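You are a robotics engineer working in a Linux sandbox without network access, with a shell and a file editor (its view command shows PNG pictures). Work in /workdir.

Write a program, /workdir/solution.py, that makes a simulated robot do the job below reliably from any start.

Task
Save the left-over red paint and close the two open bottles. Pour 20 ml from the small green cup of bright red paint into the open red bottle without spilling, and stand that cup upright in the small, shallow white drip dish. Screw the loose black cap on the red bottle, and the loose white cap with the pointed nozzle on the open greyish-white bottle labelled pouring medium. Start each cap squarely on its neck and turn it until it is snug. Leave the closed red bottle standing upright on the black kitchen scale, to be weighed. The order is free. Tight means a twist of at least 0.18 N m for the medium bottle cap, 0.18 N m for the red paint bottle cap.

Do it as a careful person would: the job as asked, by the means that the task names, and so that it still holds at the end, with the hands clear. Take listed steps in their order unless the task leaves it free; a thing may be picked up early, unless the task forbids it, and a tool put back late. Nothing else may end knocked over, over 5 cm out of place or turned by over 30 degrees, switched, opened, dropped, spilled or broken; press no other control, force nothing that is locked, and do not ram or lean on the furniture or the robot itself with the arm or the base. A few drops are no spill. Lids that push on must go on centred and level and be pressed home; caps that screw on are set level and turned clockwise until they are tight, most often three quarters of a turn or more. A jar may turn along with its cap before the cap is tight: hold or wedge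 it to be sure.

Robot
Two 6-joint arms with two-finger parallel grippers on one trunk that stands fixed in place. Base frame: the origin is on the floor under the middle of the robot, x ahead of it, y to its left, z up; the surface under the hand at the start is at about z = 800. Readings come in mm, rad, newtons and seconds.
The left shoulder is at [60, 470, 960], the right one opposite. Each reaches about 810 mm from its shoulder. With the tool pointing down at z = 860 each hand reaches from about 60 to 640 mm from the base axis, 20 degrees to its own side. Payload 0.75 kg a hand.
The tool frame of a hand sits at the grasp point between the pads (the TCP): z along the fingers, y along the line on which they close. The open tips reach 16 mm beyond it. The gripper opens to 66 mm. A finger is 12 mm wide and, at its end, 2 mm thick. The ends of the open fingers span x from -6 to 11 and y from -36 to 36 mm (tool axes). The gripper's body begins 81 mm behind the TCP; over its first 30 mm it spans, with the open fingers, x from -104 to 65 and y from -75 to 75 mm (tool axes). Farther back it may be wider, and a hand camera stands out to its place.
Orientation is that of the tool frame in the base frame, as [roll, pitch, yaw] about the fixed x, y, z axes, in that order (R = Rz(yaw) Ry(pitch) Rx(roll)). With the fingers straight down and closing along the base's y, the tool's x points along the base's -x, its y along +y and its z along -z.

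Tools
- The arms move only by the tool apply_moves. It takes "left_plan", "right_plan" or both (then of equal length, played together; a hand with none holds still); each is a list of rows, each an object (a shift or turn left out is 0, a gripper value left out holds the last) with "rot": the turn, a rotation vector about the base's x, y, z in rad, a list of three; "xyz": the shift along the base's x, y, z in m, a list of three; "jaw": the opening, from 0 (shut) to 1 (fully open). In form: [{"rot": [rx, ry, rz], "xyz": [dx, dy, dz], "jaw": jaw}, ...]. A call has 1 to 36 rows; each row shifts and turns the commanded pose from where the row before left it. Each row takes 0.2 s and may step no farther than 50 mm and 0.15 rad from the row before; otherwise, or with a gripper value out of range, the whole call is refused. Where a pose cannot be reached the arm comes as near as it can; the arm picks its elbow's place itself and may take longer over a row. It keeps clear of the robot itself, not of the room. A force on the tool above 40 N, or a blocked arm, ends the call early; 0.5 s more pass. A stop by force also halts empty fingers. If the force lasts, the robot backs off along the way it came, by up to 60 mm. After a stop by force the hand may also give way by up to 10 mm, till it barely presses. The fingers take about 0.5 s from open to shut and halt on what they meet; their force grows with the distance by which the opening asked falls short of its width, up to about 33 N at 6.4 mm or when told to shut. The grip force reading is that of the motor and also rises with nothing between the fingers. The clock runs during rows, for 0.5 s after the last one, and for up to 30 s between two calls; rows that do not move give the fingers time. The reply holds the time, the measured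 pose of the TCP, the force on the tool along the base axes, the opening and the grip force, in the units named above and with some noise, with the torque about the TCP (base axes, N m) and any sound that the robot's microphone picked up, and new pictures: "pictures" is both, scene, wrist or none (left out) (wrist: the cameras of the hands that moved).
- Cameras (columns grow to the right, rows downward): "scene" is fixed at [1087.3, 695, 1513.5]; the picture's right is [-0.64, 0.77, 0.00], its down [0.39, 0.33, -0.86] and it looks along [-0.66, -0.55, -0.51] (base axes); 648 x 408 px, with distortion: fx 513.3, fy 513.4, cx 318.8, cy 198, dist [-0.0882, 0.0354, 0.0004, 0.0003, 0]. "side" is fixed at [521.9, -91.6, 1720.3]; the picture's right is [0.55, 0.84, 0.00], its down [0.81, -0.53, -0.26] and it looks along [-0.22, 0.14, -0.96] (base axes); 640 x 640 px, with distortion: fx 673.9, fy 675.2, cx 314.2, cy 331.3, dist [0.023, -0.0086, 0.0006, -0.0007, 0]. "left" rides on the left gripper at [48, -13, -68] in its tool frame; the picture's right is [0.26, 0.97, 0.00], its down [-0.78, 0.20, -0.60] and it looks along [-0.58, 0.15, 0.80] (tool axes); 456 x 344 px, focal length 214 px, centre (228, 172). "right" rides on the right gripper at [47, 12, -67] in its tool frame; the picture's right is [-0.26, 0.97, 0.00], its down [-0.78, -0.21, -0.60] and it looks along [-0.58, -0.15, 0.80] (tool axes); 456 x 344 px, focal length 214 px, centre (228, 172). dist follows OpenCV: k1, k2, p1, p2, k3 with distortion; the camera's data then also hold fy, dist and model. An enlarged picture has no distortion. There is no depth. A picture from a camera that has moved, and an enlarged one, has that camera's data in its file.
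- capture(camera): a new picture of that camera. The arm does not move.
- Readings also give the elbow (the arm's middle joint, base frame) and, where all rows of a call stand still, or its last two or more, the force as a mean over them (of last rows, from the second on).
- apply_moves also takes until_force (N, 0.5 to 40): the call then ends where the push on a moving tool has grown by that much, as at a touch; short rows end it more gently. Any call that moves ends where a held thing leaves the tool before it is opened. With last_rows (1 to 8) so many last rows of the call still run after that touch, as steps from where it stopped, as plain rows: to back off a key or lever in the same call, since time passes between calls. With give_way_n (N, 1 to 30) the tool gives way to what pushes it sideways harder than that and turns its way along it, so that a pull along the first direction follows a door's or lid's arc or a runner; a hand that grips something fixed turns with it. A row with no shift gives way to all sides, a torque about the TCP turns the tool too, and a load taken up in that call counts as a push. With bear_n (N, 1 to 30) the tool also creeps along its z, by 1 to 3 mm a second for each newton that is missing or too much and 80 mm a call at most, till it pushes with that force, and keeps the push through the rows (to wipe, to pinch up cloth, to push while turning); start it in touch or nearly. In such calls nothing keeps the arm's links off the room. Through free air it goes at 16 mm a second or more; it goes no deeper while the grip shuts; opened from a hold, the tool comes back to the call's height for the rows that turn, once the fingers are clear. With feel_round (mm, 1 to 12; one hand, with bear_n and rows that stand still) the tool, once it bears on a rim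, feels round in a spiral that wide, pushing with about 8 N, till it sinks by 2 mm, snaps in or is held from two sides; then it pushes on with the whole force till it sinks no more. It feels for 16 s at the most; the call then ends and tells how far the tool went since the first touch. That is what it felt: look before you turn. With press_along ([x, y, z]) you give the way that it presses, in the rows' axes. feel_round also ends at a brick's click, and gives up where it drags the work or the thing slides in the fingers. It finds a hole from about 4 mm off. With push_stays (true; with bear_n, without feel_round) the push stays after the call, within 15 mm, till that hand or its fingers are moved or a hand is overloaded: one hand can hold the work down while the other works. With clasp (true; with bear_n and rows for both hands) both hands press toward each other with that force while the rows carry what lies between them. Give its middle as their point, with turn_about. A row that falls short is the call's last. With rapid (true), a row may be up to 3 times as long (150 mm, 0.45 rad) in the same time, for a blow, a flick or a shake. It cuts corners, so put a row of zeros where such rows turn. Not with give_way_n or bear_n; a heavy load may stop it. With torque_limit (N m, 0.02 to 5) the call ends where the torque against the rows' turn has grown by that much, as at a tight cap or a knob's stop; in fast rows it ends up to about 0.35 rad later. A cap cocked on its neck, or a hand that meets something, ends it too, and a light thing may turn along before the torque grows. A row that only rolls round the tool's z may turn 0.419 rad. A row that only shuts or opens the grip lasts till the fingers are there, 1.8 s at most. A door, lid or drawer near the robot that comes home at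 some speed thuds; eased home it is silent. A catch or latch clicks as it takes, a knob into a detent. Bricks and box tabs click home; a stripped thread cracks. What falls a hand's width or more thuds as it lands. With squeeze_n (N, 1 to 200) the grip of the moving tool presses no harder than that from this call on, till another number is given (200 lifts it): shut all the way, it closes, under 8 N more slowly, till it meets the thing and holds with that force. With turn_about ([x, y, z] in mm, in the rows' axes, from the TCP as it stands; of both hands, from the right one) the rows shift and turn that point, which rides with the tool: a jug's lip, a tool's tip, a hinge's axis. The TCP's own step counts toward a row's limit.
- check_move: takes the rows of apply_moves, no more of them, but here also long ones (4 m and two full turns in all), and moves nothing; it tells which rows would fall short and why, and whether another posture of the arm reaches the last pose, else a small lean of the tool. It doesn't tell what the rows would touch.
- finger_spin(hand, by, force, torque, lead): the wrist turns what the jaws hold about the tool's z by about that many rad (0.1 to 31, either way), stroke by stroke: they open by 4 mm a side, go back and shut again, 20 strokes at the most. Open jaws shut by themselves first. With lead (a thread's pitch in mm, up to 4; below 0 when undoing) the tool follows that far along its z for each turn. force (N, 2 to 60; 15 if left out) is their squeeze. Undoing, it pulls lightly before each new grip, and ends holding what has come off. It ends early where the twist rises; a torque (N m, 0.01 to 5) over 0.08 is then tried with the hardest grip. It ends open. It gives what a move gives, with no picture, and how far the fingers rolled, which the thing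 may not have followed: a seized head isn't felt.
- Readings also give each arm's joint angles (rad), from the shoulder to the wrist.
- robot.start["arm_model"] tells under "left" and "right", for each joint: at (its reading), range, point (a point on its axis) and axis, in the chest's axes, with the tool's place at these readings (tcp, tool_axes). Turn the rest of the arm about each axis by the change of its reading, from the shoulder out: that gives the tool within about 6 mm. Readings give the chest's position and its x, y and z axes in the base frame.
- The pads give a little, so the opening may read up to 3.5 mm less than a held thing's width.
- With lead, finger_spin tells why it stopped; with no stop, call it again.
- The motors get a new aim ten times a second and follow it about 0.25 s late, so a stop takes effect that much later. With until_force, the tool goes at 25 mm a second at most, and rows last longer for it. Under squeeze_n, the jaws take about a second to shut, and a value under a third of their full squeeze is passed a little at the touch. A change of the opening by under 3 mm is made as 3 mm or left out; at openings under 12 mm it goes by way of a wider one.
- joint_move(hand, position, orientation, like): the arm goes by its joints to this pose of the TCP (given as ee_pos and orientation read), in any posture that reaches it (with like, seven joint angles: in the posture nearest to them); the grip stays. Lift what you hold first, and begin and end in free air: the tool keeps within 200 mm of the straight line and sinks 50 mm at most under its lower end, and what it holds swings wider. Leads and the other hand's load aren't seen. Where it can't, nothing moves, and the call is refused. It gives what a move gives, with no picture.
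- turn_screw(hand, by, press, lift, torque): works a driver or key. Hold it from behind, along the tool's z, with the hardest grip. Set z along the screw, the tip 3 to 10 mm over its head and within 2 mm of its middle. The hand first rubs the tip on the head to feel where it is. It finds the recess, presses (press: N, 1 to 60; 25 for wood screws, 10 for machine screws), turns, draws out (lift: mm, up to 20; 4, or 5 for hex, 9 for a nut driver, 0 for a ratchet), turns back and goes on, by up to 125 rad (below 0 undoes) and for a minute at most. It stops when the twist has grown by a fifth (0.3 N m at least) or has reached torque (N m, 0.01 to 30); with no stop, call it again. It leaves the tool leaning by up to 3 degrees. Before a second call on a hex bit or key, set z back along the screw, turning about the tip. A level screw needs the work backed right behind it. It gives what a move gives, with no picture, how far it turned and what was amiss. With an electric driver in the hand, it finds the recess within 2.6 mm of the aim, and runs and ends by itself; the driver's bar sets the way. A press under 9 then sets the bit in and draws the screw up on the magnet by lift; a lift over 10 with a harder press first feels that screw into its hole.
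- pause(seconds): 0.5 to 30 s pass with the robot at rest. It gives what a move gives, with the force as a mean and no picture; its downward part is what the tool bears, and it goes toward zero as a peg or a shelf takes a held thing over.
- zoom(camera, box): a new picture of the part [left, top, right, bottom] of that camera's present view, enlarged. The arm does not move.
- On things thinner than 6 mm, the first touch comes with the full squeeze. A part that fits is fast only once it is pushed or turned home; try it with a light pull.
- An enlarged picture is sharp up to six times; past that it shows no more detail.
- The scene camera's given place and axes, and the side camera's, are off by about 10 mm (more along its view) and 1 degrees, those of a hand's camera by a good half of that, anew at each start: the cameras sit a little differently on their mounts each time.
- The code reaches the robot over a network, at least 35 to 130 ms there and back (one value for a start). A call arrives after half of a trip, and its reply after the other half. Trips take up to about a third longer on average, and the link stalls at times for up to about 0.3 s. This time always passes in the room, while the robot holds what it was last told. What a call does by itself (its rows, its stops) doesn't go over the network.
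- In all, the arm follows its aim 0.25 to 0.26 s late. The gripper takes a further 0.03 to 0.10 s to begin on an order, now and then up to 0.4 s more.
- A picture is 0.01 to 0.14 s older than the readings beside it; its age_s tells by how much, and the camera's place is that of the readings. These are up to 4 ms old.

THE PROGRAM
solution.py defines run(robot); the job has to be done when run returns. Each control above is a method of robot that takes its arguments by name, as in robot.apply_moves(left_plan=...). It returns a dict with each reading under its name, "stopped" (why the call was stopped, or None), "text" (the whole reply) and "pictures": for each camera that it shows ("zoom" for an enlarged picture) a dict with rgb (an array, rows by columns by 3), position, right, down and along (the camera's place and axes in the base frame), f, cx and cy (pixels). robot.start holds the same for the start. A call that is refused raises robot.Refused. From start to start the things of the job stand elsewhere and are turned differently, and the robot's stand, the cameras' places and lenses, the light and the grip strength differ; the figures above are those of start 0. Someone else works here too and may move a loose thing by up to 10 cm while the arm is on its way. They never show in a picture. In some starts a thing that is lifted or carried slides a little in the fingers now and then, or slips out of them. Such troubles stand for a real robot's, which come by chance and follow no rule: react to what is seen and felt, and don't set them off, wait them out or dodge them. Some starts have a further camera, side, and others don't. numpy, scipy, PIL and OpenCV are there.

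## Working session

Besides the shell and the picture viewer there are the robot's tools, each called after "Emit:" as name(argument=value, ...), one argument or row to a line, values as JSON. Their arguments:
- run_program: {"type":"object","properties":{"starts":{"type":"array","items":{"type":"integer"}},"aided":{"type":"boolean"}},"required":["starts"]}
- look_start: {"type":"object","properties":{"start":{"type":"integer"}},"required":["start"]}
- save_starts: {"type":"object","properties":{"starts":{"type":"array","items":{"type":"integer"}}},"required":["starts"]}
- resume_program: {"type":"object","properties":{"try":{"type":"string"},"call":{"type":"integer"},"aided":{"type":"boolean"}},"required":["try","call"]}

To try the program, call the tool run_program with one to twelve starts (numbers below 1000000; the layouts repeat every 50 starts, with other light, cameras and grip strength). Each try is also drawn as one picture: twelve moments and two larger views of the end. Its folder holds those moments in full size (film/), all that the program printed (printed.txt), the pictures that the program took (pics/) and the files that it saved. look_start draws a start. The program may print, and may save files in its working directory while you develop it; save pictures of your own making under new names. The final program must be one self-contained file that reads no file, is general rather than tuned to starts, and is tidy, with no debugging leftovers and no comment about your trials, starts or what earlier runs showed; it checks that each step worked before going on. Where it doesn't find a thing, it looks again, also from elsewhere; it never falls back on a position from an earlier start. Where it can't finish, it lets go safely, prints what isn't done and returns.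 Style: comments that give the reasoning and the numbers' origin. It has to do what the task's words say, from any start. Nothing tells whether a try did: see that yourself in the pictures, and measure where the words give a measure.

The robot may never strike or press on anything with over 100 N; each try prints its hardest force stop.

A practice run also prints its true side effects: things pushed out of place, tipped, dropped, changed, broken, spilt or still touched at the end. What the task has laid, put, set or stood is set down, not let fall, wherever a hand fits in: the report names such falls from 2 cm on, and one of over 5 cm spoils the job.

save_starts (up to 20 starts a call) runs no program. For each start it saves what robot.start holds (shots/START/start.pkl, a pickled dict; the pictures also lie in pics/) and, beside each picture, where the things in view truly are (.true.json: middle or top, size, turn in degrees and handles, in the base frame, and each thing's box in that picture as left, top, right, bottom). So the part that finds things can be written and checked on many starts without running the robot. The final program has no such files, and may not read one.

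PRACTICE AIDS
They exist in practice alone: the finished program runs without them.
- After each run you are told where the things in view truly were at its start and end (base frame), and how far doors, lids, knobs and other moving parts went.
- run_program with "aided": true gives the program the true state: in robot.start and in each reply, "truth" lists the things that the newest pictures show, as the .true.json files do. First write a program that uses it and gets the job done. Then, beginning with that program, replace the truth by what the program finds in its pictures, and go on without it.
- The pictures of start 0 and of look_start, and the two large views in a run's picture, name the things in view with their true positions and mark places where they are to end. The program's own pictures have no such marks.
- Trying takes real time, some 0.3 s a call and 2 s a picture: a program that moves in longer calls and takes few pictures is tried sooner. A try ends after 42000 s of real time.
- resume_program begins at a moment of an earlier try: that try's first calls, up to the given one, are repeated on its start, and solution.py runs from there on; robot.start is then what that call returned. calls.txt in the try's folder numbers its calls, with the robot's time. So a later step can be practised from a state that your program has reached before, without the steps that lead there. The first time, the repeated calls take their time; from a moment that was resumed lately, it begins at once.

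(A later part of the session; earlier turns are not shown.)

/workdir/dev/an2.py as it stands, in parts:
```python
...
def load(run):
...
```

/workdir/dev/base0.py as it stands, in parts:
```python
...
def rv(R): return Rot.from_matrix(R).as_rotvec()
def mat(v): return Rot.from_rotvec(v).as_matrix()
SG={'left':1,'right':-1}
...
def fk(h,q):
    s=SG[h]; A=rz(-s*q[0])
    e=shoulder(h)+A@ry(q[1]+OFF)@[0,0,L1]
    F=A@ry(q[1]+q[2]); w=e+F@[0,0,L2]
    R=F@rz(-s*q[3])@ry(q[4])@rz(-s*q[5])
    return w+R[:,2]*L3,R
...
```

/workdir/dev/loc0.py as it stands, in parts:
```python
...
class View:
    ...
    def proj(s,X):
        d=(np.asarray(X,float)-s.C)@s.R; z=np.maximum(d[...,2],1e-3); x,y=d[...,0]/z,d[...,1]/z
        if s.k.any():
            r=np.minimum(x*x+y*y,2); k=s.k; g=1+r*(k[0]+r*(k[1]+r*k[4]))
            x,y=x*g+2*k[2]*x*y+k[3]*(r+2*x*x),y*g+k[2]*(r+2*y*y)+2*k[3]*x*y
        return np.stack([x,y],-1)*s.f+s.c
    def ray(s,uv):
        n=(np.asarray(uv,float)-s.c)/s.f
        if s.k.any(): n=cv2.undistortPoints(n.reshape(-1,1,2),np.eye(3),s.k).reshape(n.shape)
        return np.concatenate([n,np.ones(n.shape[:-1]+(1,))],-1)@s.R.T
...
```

View /workdir/dev/m1.png

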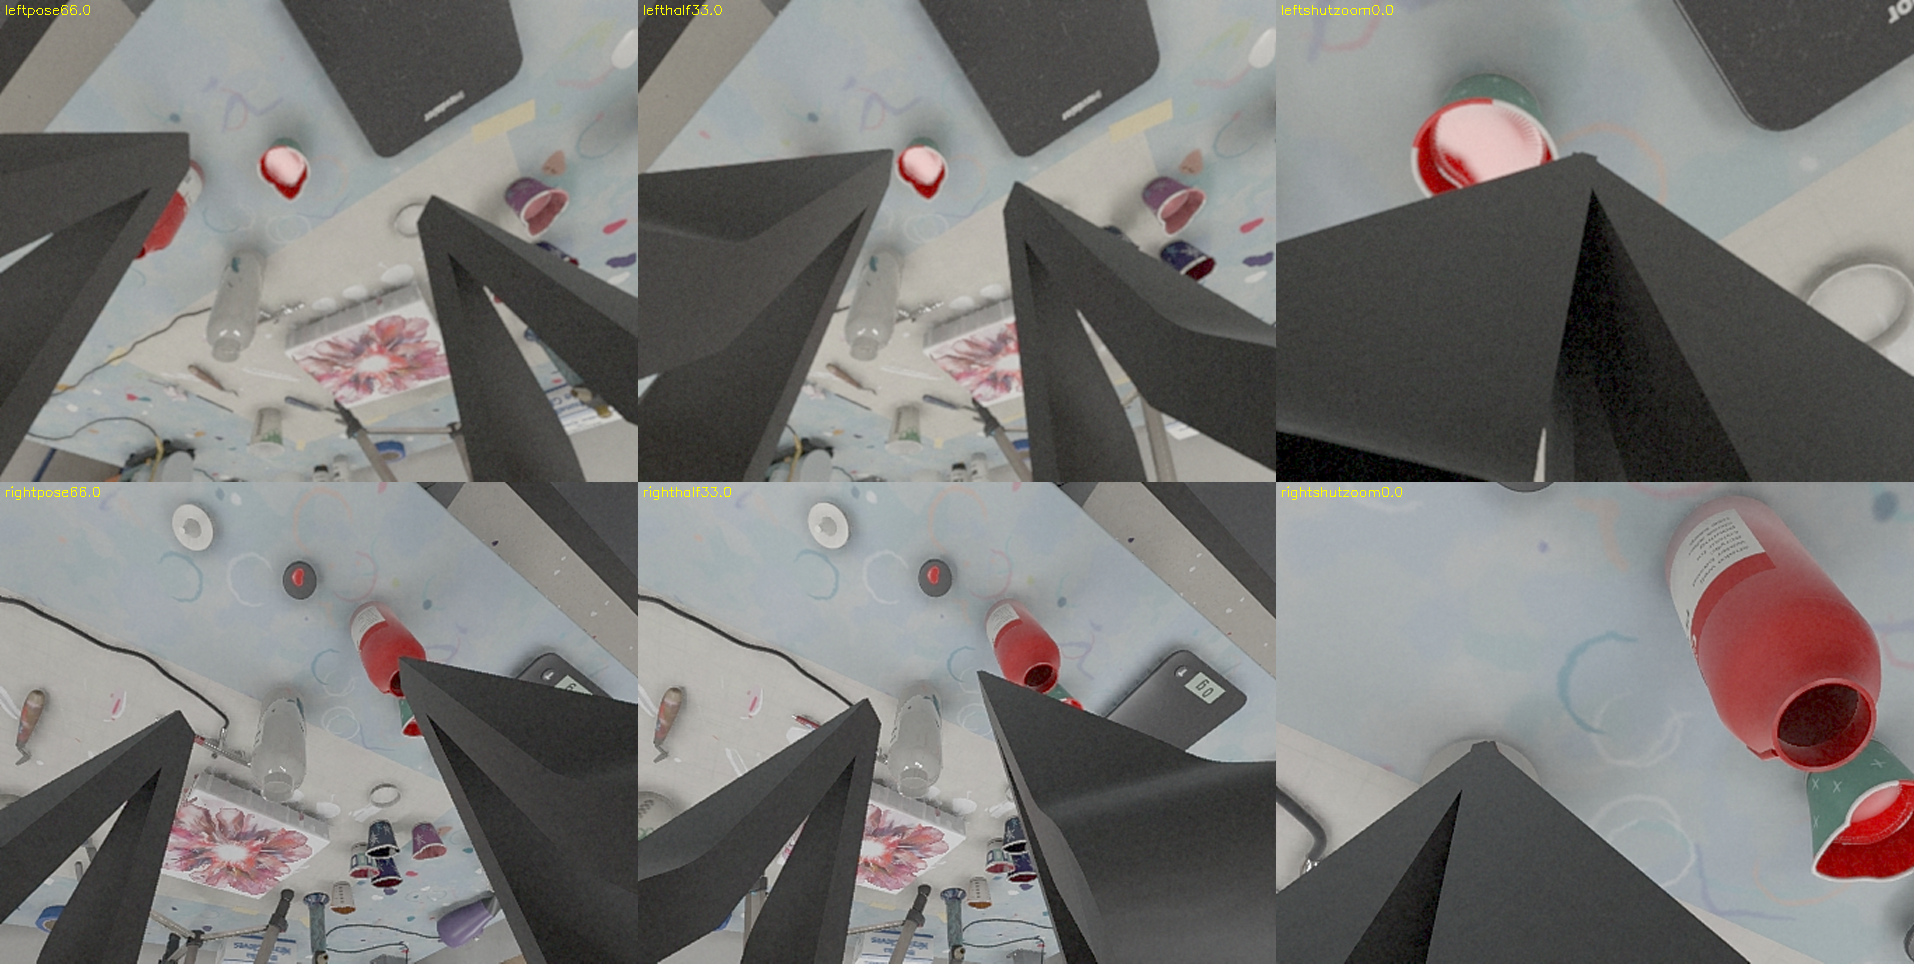

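```bash
cd /workdir; cat > dev/fing.py <<'E'
import sys,glob; sys.path.insert(0,'dev')
from loc1 import *
from scipy.ndimage import map_coordinates
np.set_printoptions(suppress=True,precision=2,linewidth=170)
def toolview(d,h):
    v=View(d['pictures'][h]); T=Rot.from_euler('xyz',d[h+'_orientation']).as_matrix()
    v.C=T.T@(v.C-d[h+'_ee_pos']); v.R=T.T@v.R; return v
d=pickle.load(open('shots/21/start.pkl','rb')); v=toolview(d,'left'); v.C=np.array([40.3,-9.4,-60.9]); v.R=mat(np.radians([-.3,-.7,0]))@v.R
def plane(a,b):
    n=np.cross(v.ray(np.array(a)/1.4),v.ray(np.array(b)/1.4)); n/=np.linalg.norm(n); return n,n@v.C
# line: x=x0+a*(16-z), y=y0+b*(16-z) for + finger
def solve(obs,fix=None):
    A=[];y=[]
    for s,g,a,b in obs:
        n,c=plane(a,b)
        A+= [[n[0],s*n[1],0,0],[0,0,n[0],s*n[1]]]; y+=[c-n[2]*16-s*n[1]*g/2,n[2]]
    return np.linalg.lstsq(np.array(A),np.array(y),rcond=None)[0]
B=solve([(-1,66,(0,132),(188,132)),(1,66,(433,196),(637,297)),(-1,33,(0,174),(254,149)),(1,33,(379,181),(637,322))])
A=solve([(-1,66,(189,165),(10,462)),(1,66,(419,226),(472,480))])
print(A,B)
def pts(par,n=14):
    out=[]
    for k,(x0,y0,a,b) in enumerate(par.reshape(2,4)):
        for s in(-1,1):
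            t=np.linspace(3,(36,24)[k],n)
            out.append(np.stack([x0+a*t,s*(33+y0+b*t),16-t],-1))
    return np.array(out)
def normals(v,P):
    uv=v.proj(P); t=uv[:,-1]-uv[:,0]; t/=np.linalg.norm(t,axis=1)[:,None]; n=np.stack([-t[:,1],t[:,0]],-1)
    return uv,n*np.array([-1,1,1,-1])[:,None]
par=np.r_[A,B]
V=[]
for f in sorted(glob.glob('shots/*/start.pkl')):
    d=pickle.load(open(f,'rb'))
    for h in SG:
        v=toolview(d,h); v.C0,v.R0=v.C.copy(),v.R.copy(); v.h=h; v.name=f; g=cv2.GaussianBlur(v.rgb.astype(np.float32).mean(2),None,0.8); v.g=g
        P=pts(par); uv,n=normals(v,P)
        gx,gy=[cv2.Sobel(cv2.GaussianBlur(np.log(g+20),None,2),cv2.CV_32F,*k) for k in((1,0),(0,1))]
        S=np.stack(np.meshgrid(*[np.arange(-16,16.1,1.)]*3),-1).reshape(-1,3)
        U=np.round(v.proj(P[None,:,::2]-S[:,None,None])).astype(int); ins=(U[...,0]>=0)&(U[...,0]<456)&(U[...,1]>=0)&(U[...,1]<344)
        U=np.clip(U,0,[455,343]); sc=(np.clip(gx[U[...,1],U[...,0]]*n[:,None,0]+gy[U[...,1],U[...,0]]*n[:,None,1],-1,1)*ins).sum((1,2))
        v.C=v.C0+S[sc.argmax()]; V.append(v)
for it in range(4):
    P=pts(par)
    for v in V:
        uv,n=normals(v,P); s=np.arange(-6,6.01,.25); Q=uv[:,:,None]+s[:,None]*n[:,None,None]
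        pr=map_coordinates(v.g,[Q[...,1],Q[...,0]],order=3,mode='nearest'); gr=np.gradient(pr,axis=-1); k=gr.argmax(-1)
        v.obs=uv+s[k][...,None]*n[:,None]; v.n=n; v.w=(gr.max(-1)>2)&(uv>2).all(-1)&(uv<[453,341]).all(-1)
    def res(v,x,P):
        v.C,v.R=v.C0+x[:3],mat(x[3:])@v.R0; uv,n=normals(v,P)
        e=((uv-v.obs)*n[:,None]).sum(-1)*v.w; e=e/np.sqrt(np.sqrt(1+(e/.5)**2))
        return np.r_[e.ravel()/.6,x[:3]/5,x[3:]/.008]
    for _ in range(4):
        H=np.zeros((8,8)); g=np.zeros(8)
        for v in V:
            x=np.r_[v.C-v.C0,rv(v.R@v.R0.T)]; x=least_squares(lambda x:res(v,x,pts(par)),x,x_scale=[1,1,1,.01,.01,.01]).x
            e=res(v,x,pts(par)); Jx=np.stack([(res(v,x+d,pts(par))-e)/1e-5 for d in np.eye(6)*1e-5],-1); Jp=np.stack([(res(v,x,pts(par+d))-e)/1e-5 for d in np.eye(8)*1e-5],-1); res(v,x,pts(par))
            v.x=x; v.e=np.sqrt((e[:-6]**2).sum()/v.w.sum())
            if v.e>0.6: continue
            Jp=Jp-Jx@np.linalg.lstsq(Jx,Jp,rcond=None)[0]; H+=Jp.T@Jp; g+=Jp.T@e
        par=par-np.linalg.solve(H,g)
    X=np.array([v.x for v in V if v.e<=0.6])
    print(np.array2string(par,precision=3),np.sqrt(np.diag(np.linalg.inv(H))),len(X),np.median([v.e for v in V]),X.mean(0),X.std(0)*[1,1,1,57,57,57])
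for v in V:
    if '/21/' in v.name: print(v.h,v.C0,v.x[:3],np.degrees(v.x[3:]))
print(np.abs(X).max(0)*[1,1,1,57,57,57])
E
python3 dev/fing.py
```

```text
[-8.    5.13 -0.37  0.09] [6.76 6.61 0.23 0.38]
[ 22.167 -12.112  -0.359   0.098  14.771 -18.706   0.203   0.434] [2.41 1.24 0.01 0.   0.82 2.2  0.   0.01] 128 0.2702862397546322 [ 0.02  0.39  0.01 -0.    0.    0.  ] [3.67 4.48 3.93 0.24 0.23 0.42]Traceback (most recent call last):
  File "/workdir/dev/fing.py", line 61, in <module>
    par=par-np.linalg.solve(H,g)
            ~~~~~~~~~~~~~~~^^^^^
    r = gufunc(a, b, signature=signature)
    raise LinAlgError("Singular matrix")
numpy.linalg.LinAlgError: Singular matrix
```

```bash
cd /workdir; cat > dev/an1.py <<'E'
import sys; sys.path.insert(0,'dev')
from base0 import *
np.set_printoptions(suppress=True,precision=1,linewidth=170,sign=' ',floatmode='fixed')
for run in ('008_start21','008_start3'):
    L=pickle.load(open(f'runs/{run}/log.pkl','rb'))
    print(np.array([l['p']-fk('left',l['q'])[0] for l in L[4:30]]).std(0)*10)
    for k in '012':
        I=[i for i,l in enumerate(L) if l['tag']=='rand'+k]
        lag=np.array([L[i]['qc']-L[i]['q'] for i in I])*1000; dq=np.array([L[i]['q']-L[i-1]['q'] for i in I])*1000
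        up=[lag[dq[:,j]>4,j] for j in range(6)]; dn=[lag[dq[:,j]<-4,j] for j in range(6)]
        print(k,np.array2string(L[I[0]]['q'],precision=2),'half',np.array([(u.mean()-d.mean())/2 for u,d in zip(up,dn)]),'mid',np.array([(u.mean()+d.mean())/2 for u,d in zip(up,dn)]),'sd',np.array([(u.std()+d.std())/2 for u,d in zip(up,dn)]))
E
python3 dev/an1.py
```

```text
[ 2.6  2.2  3.1]
0 [ 0.75  0.38  1.17 -0.02  1.61  0.02] half [ 2.4  nan  7.9  2.2  3.6  1.7] mid [ 10.9   nan  -9.5 -19.0  -7.2  10.0] sd [ 1.3  nan  2.8  2.0  2.4  2.7]
1 [ 0.49  0.05  2.03  0.04  1.04 -0.52] half [  1.3  14.4   7.9   2.0   4.4   2.2] mid [ 18.1   8.7  -3.3 -24.2 -25.8  30.4] sd [ 2.0  1.4  2.8  2.5  3.0  3.9]
2 [ 0.55  0.06  1.71  0.08  0.57 -0.34] half [  1.8  17.1   7.1   3.6   3.4   0.3] mid [ 16.3  -2.5  -2.8 -61.5 -19.9  61.2] sd [ 1.5  1.3  2.7  5.9  3.3  5.7]
[ 2.8  2.2  3.2]
0 [ 0.75  0.38  1.16 -0.02  1.61  0.02] half [  2.2  15.8   6.5   2.3   2.9   3.0] mid [  8.8  -6.5  -6.0 -16.6  -7.7   7.4] sd [ 2.7  0.8  3.3  1.6  2.1  3.2]
1 [ 0.49  0.05  2.03  0.04  1.04 -0.52] half [  2.2  14.4   6.3   1.1   3.8   4.5] mid [ 15.7   5.6  -2.1 -22.0 -23.5  28.4] sd [ 2.3  2.4  2.7  2.5  3.3  4.1]
2 [ 0.55  0.06  1.71  0.07  0.57 -0.34] half [  1.6  17.3   6.1   2.3   4.1   1.6] mid [ 14.0  -1.3  -3.6 -56.5 -17.7  58.5] sd [ 1.5  0.1  3.0  5.2  3.0  5.8]/workdir/dev/an1.py:11: RuntimeWarning: Mean of empty slice.
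  print(k,np.array2string(L[I[0]]['q'],precision=2),'half',np.array([(u.mean()-d.mean())/2 for u,d in zip(up,dn)]),'mid',np.array([(u.mean()+d.mean())/2 for u,d in zip(up,dn)]),'sd',np.array([(u.std()+d.std())/2 for u,d in zip(up,dn)]))
numpy/_core/_methods.py:144: RuntimeWarning: invalid value encountered in scalar divide
  ret = ret.dtype.type(ret / rcount)
numpy/_core/_methods.py:222: RuntimeWarning: Degrees of freedom <= 0 for slice
  ret = _var(a, axis=axis, dtype=dtype, out=out, ddof=ddof,
numpy/_core/_methods.py:180: RuntimeWarning: invalid value encountered in divide
  arrmean = um.true_divide(arrmean, div, out=arrmean,
numpy/_core/_methods.py:214: RuntimeWarning: invalid value encountered in scalar divide
  ret = ret.dtype.type(ret / rcount)
```

```bash
cd /workdir; cat > dev/t.py <<'E'
import sys,json,glob; sys.path.insert(0,'dev')
from loc1 import *
from scipy.ndimage import map_coordinates
def cmp(a,z):
    A,Z=View(a),View(z); A.c+=.5; Z.c+=.5   # raw figures, pixel index = coordinate
    k=Z.f[0]/A.f[0]; H,W=Z.rgb.shape[:2]
    uv=np.stack(np.meshgrid(np.arange(20,W-20,2.),np.arange(20,H-20,2.)),-1)
    g=cv2.GaussianBlur(Z.rgb.astype(float).mean(2),None,k*.6)[20:H-20:2,20:W-20:2]; P=A.proj(Z.C+Z.ray(uv)*500); ga=A.rgb.astype(float).mean(2)
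    def r(x):
        s=map_coordinates(ga,[P[...,1]+x[1],P[...,0]+x[0]],order=1); return (s*x[2]+x[3]-g).ravel()
    x=least_squares(r,[.1,.1,1,0],diff_step=1e-2).x
    print(a.get('cam'),'k %.2f'%k,x[:2].round(2),' if both are edge-based expect',round(0.5/k-0.5,2))
L=pickle.load(open('runs/007_start21/log.pkl','rb'))
for i in range(2,6): cmp(L[0],L[i])
for i,p in enumerate(L):
    if p['tag']=='shutzoom': cmp(L[i-1],p)
def ld(f):
    p=json.load(open(f+'.json')); p['rgb']=cv2.imread(f+'.png')[...,::-1].copy(); return p
d='runs/006_start21/pics/'
for i in (2,3): cmp(ld(d+'000_scene'),ld(d+'%03d_zoom'%i))
for i in (8,9): cmp(ld(d+'000_side'),ld(d+'%03d_zoom'%i))
E
python3 dev/t.py
```

```text
side k 2.01 [-0.25 -0.25]  if both are edge-based expect -0.25
side k 2.00 [-0.24 -0.23]  if both are edge-based expect -0.25
side k 2.01 [-0.08 -0.21]  if both are edge-based expect -0.25
side k 2.00 [-0.2  -0.19]  if both are edge-based expect -0.25
left k 2.85 [-0.38 -0.11]  if both are edge-based expect -0.32
right k 2.85 [-0.27 -0.21]  if both are edge-based expect -0.32
None k 3.60 [-0.31 -0.43]  if both are edge-based expect -0.36
None k 3.16 [-0.31 -0.37]  if both are edge-based expect -0.34
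None k 5.04 [-0.42 -0.23]  if both are edge-based expect -0.4
None k 4.64 [-0.26 -0.25]  if both are edge-based expect -0.39
```

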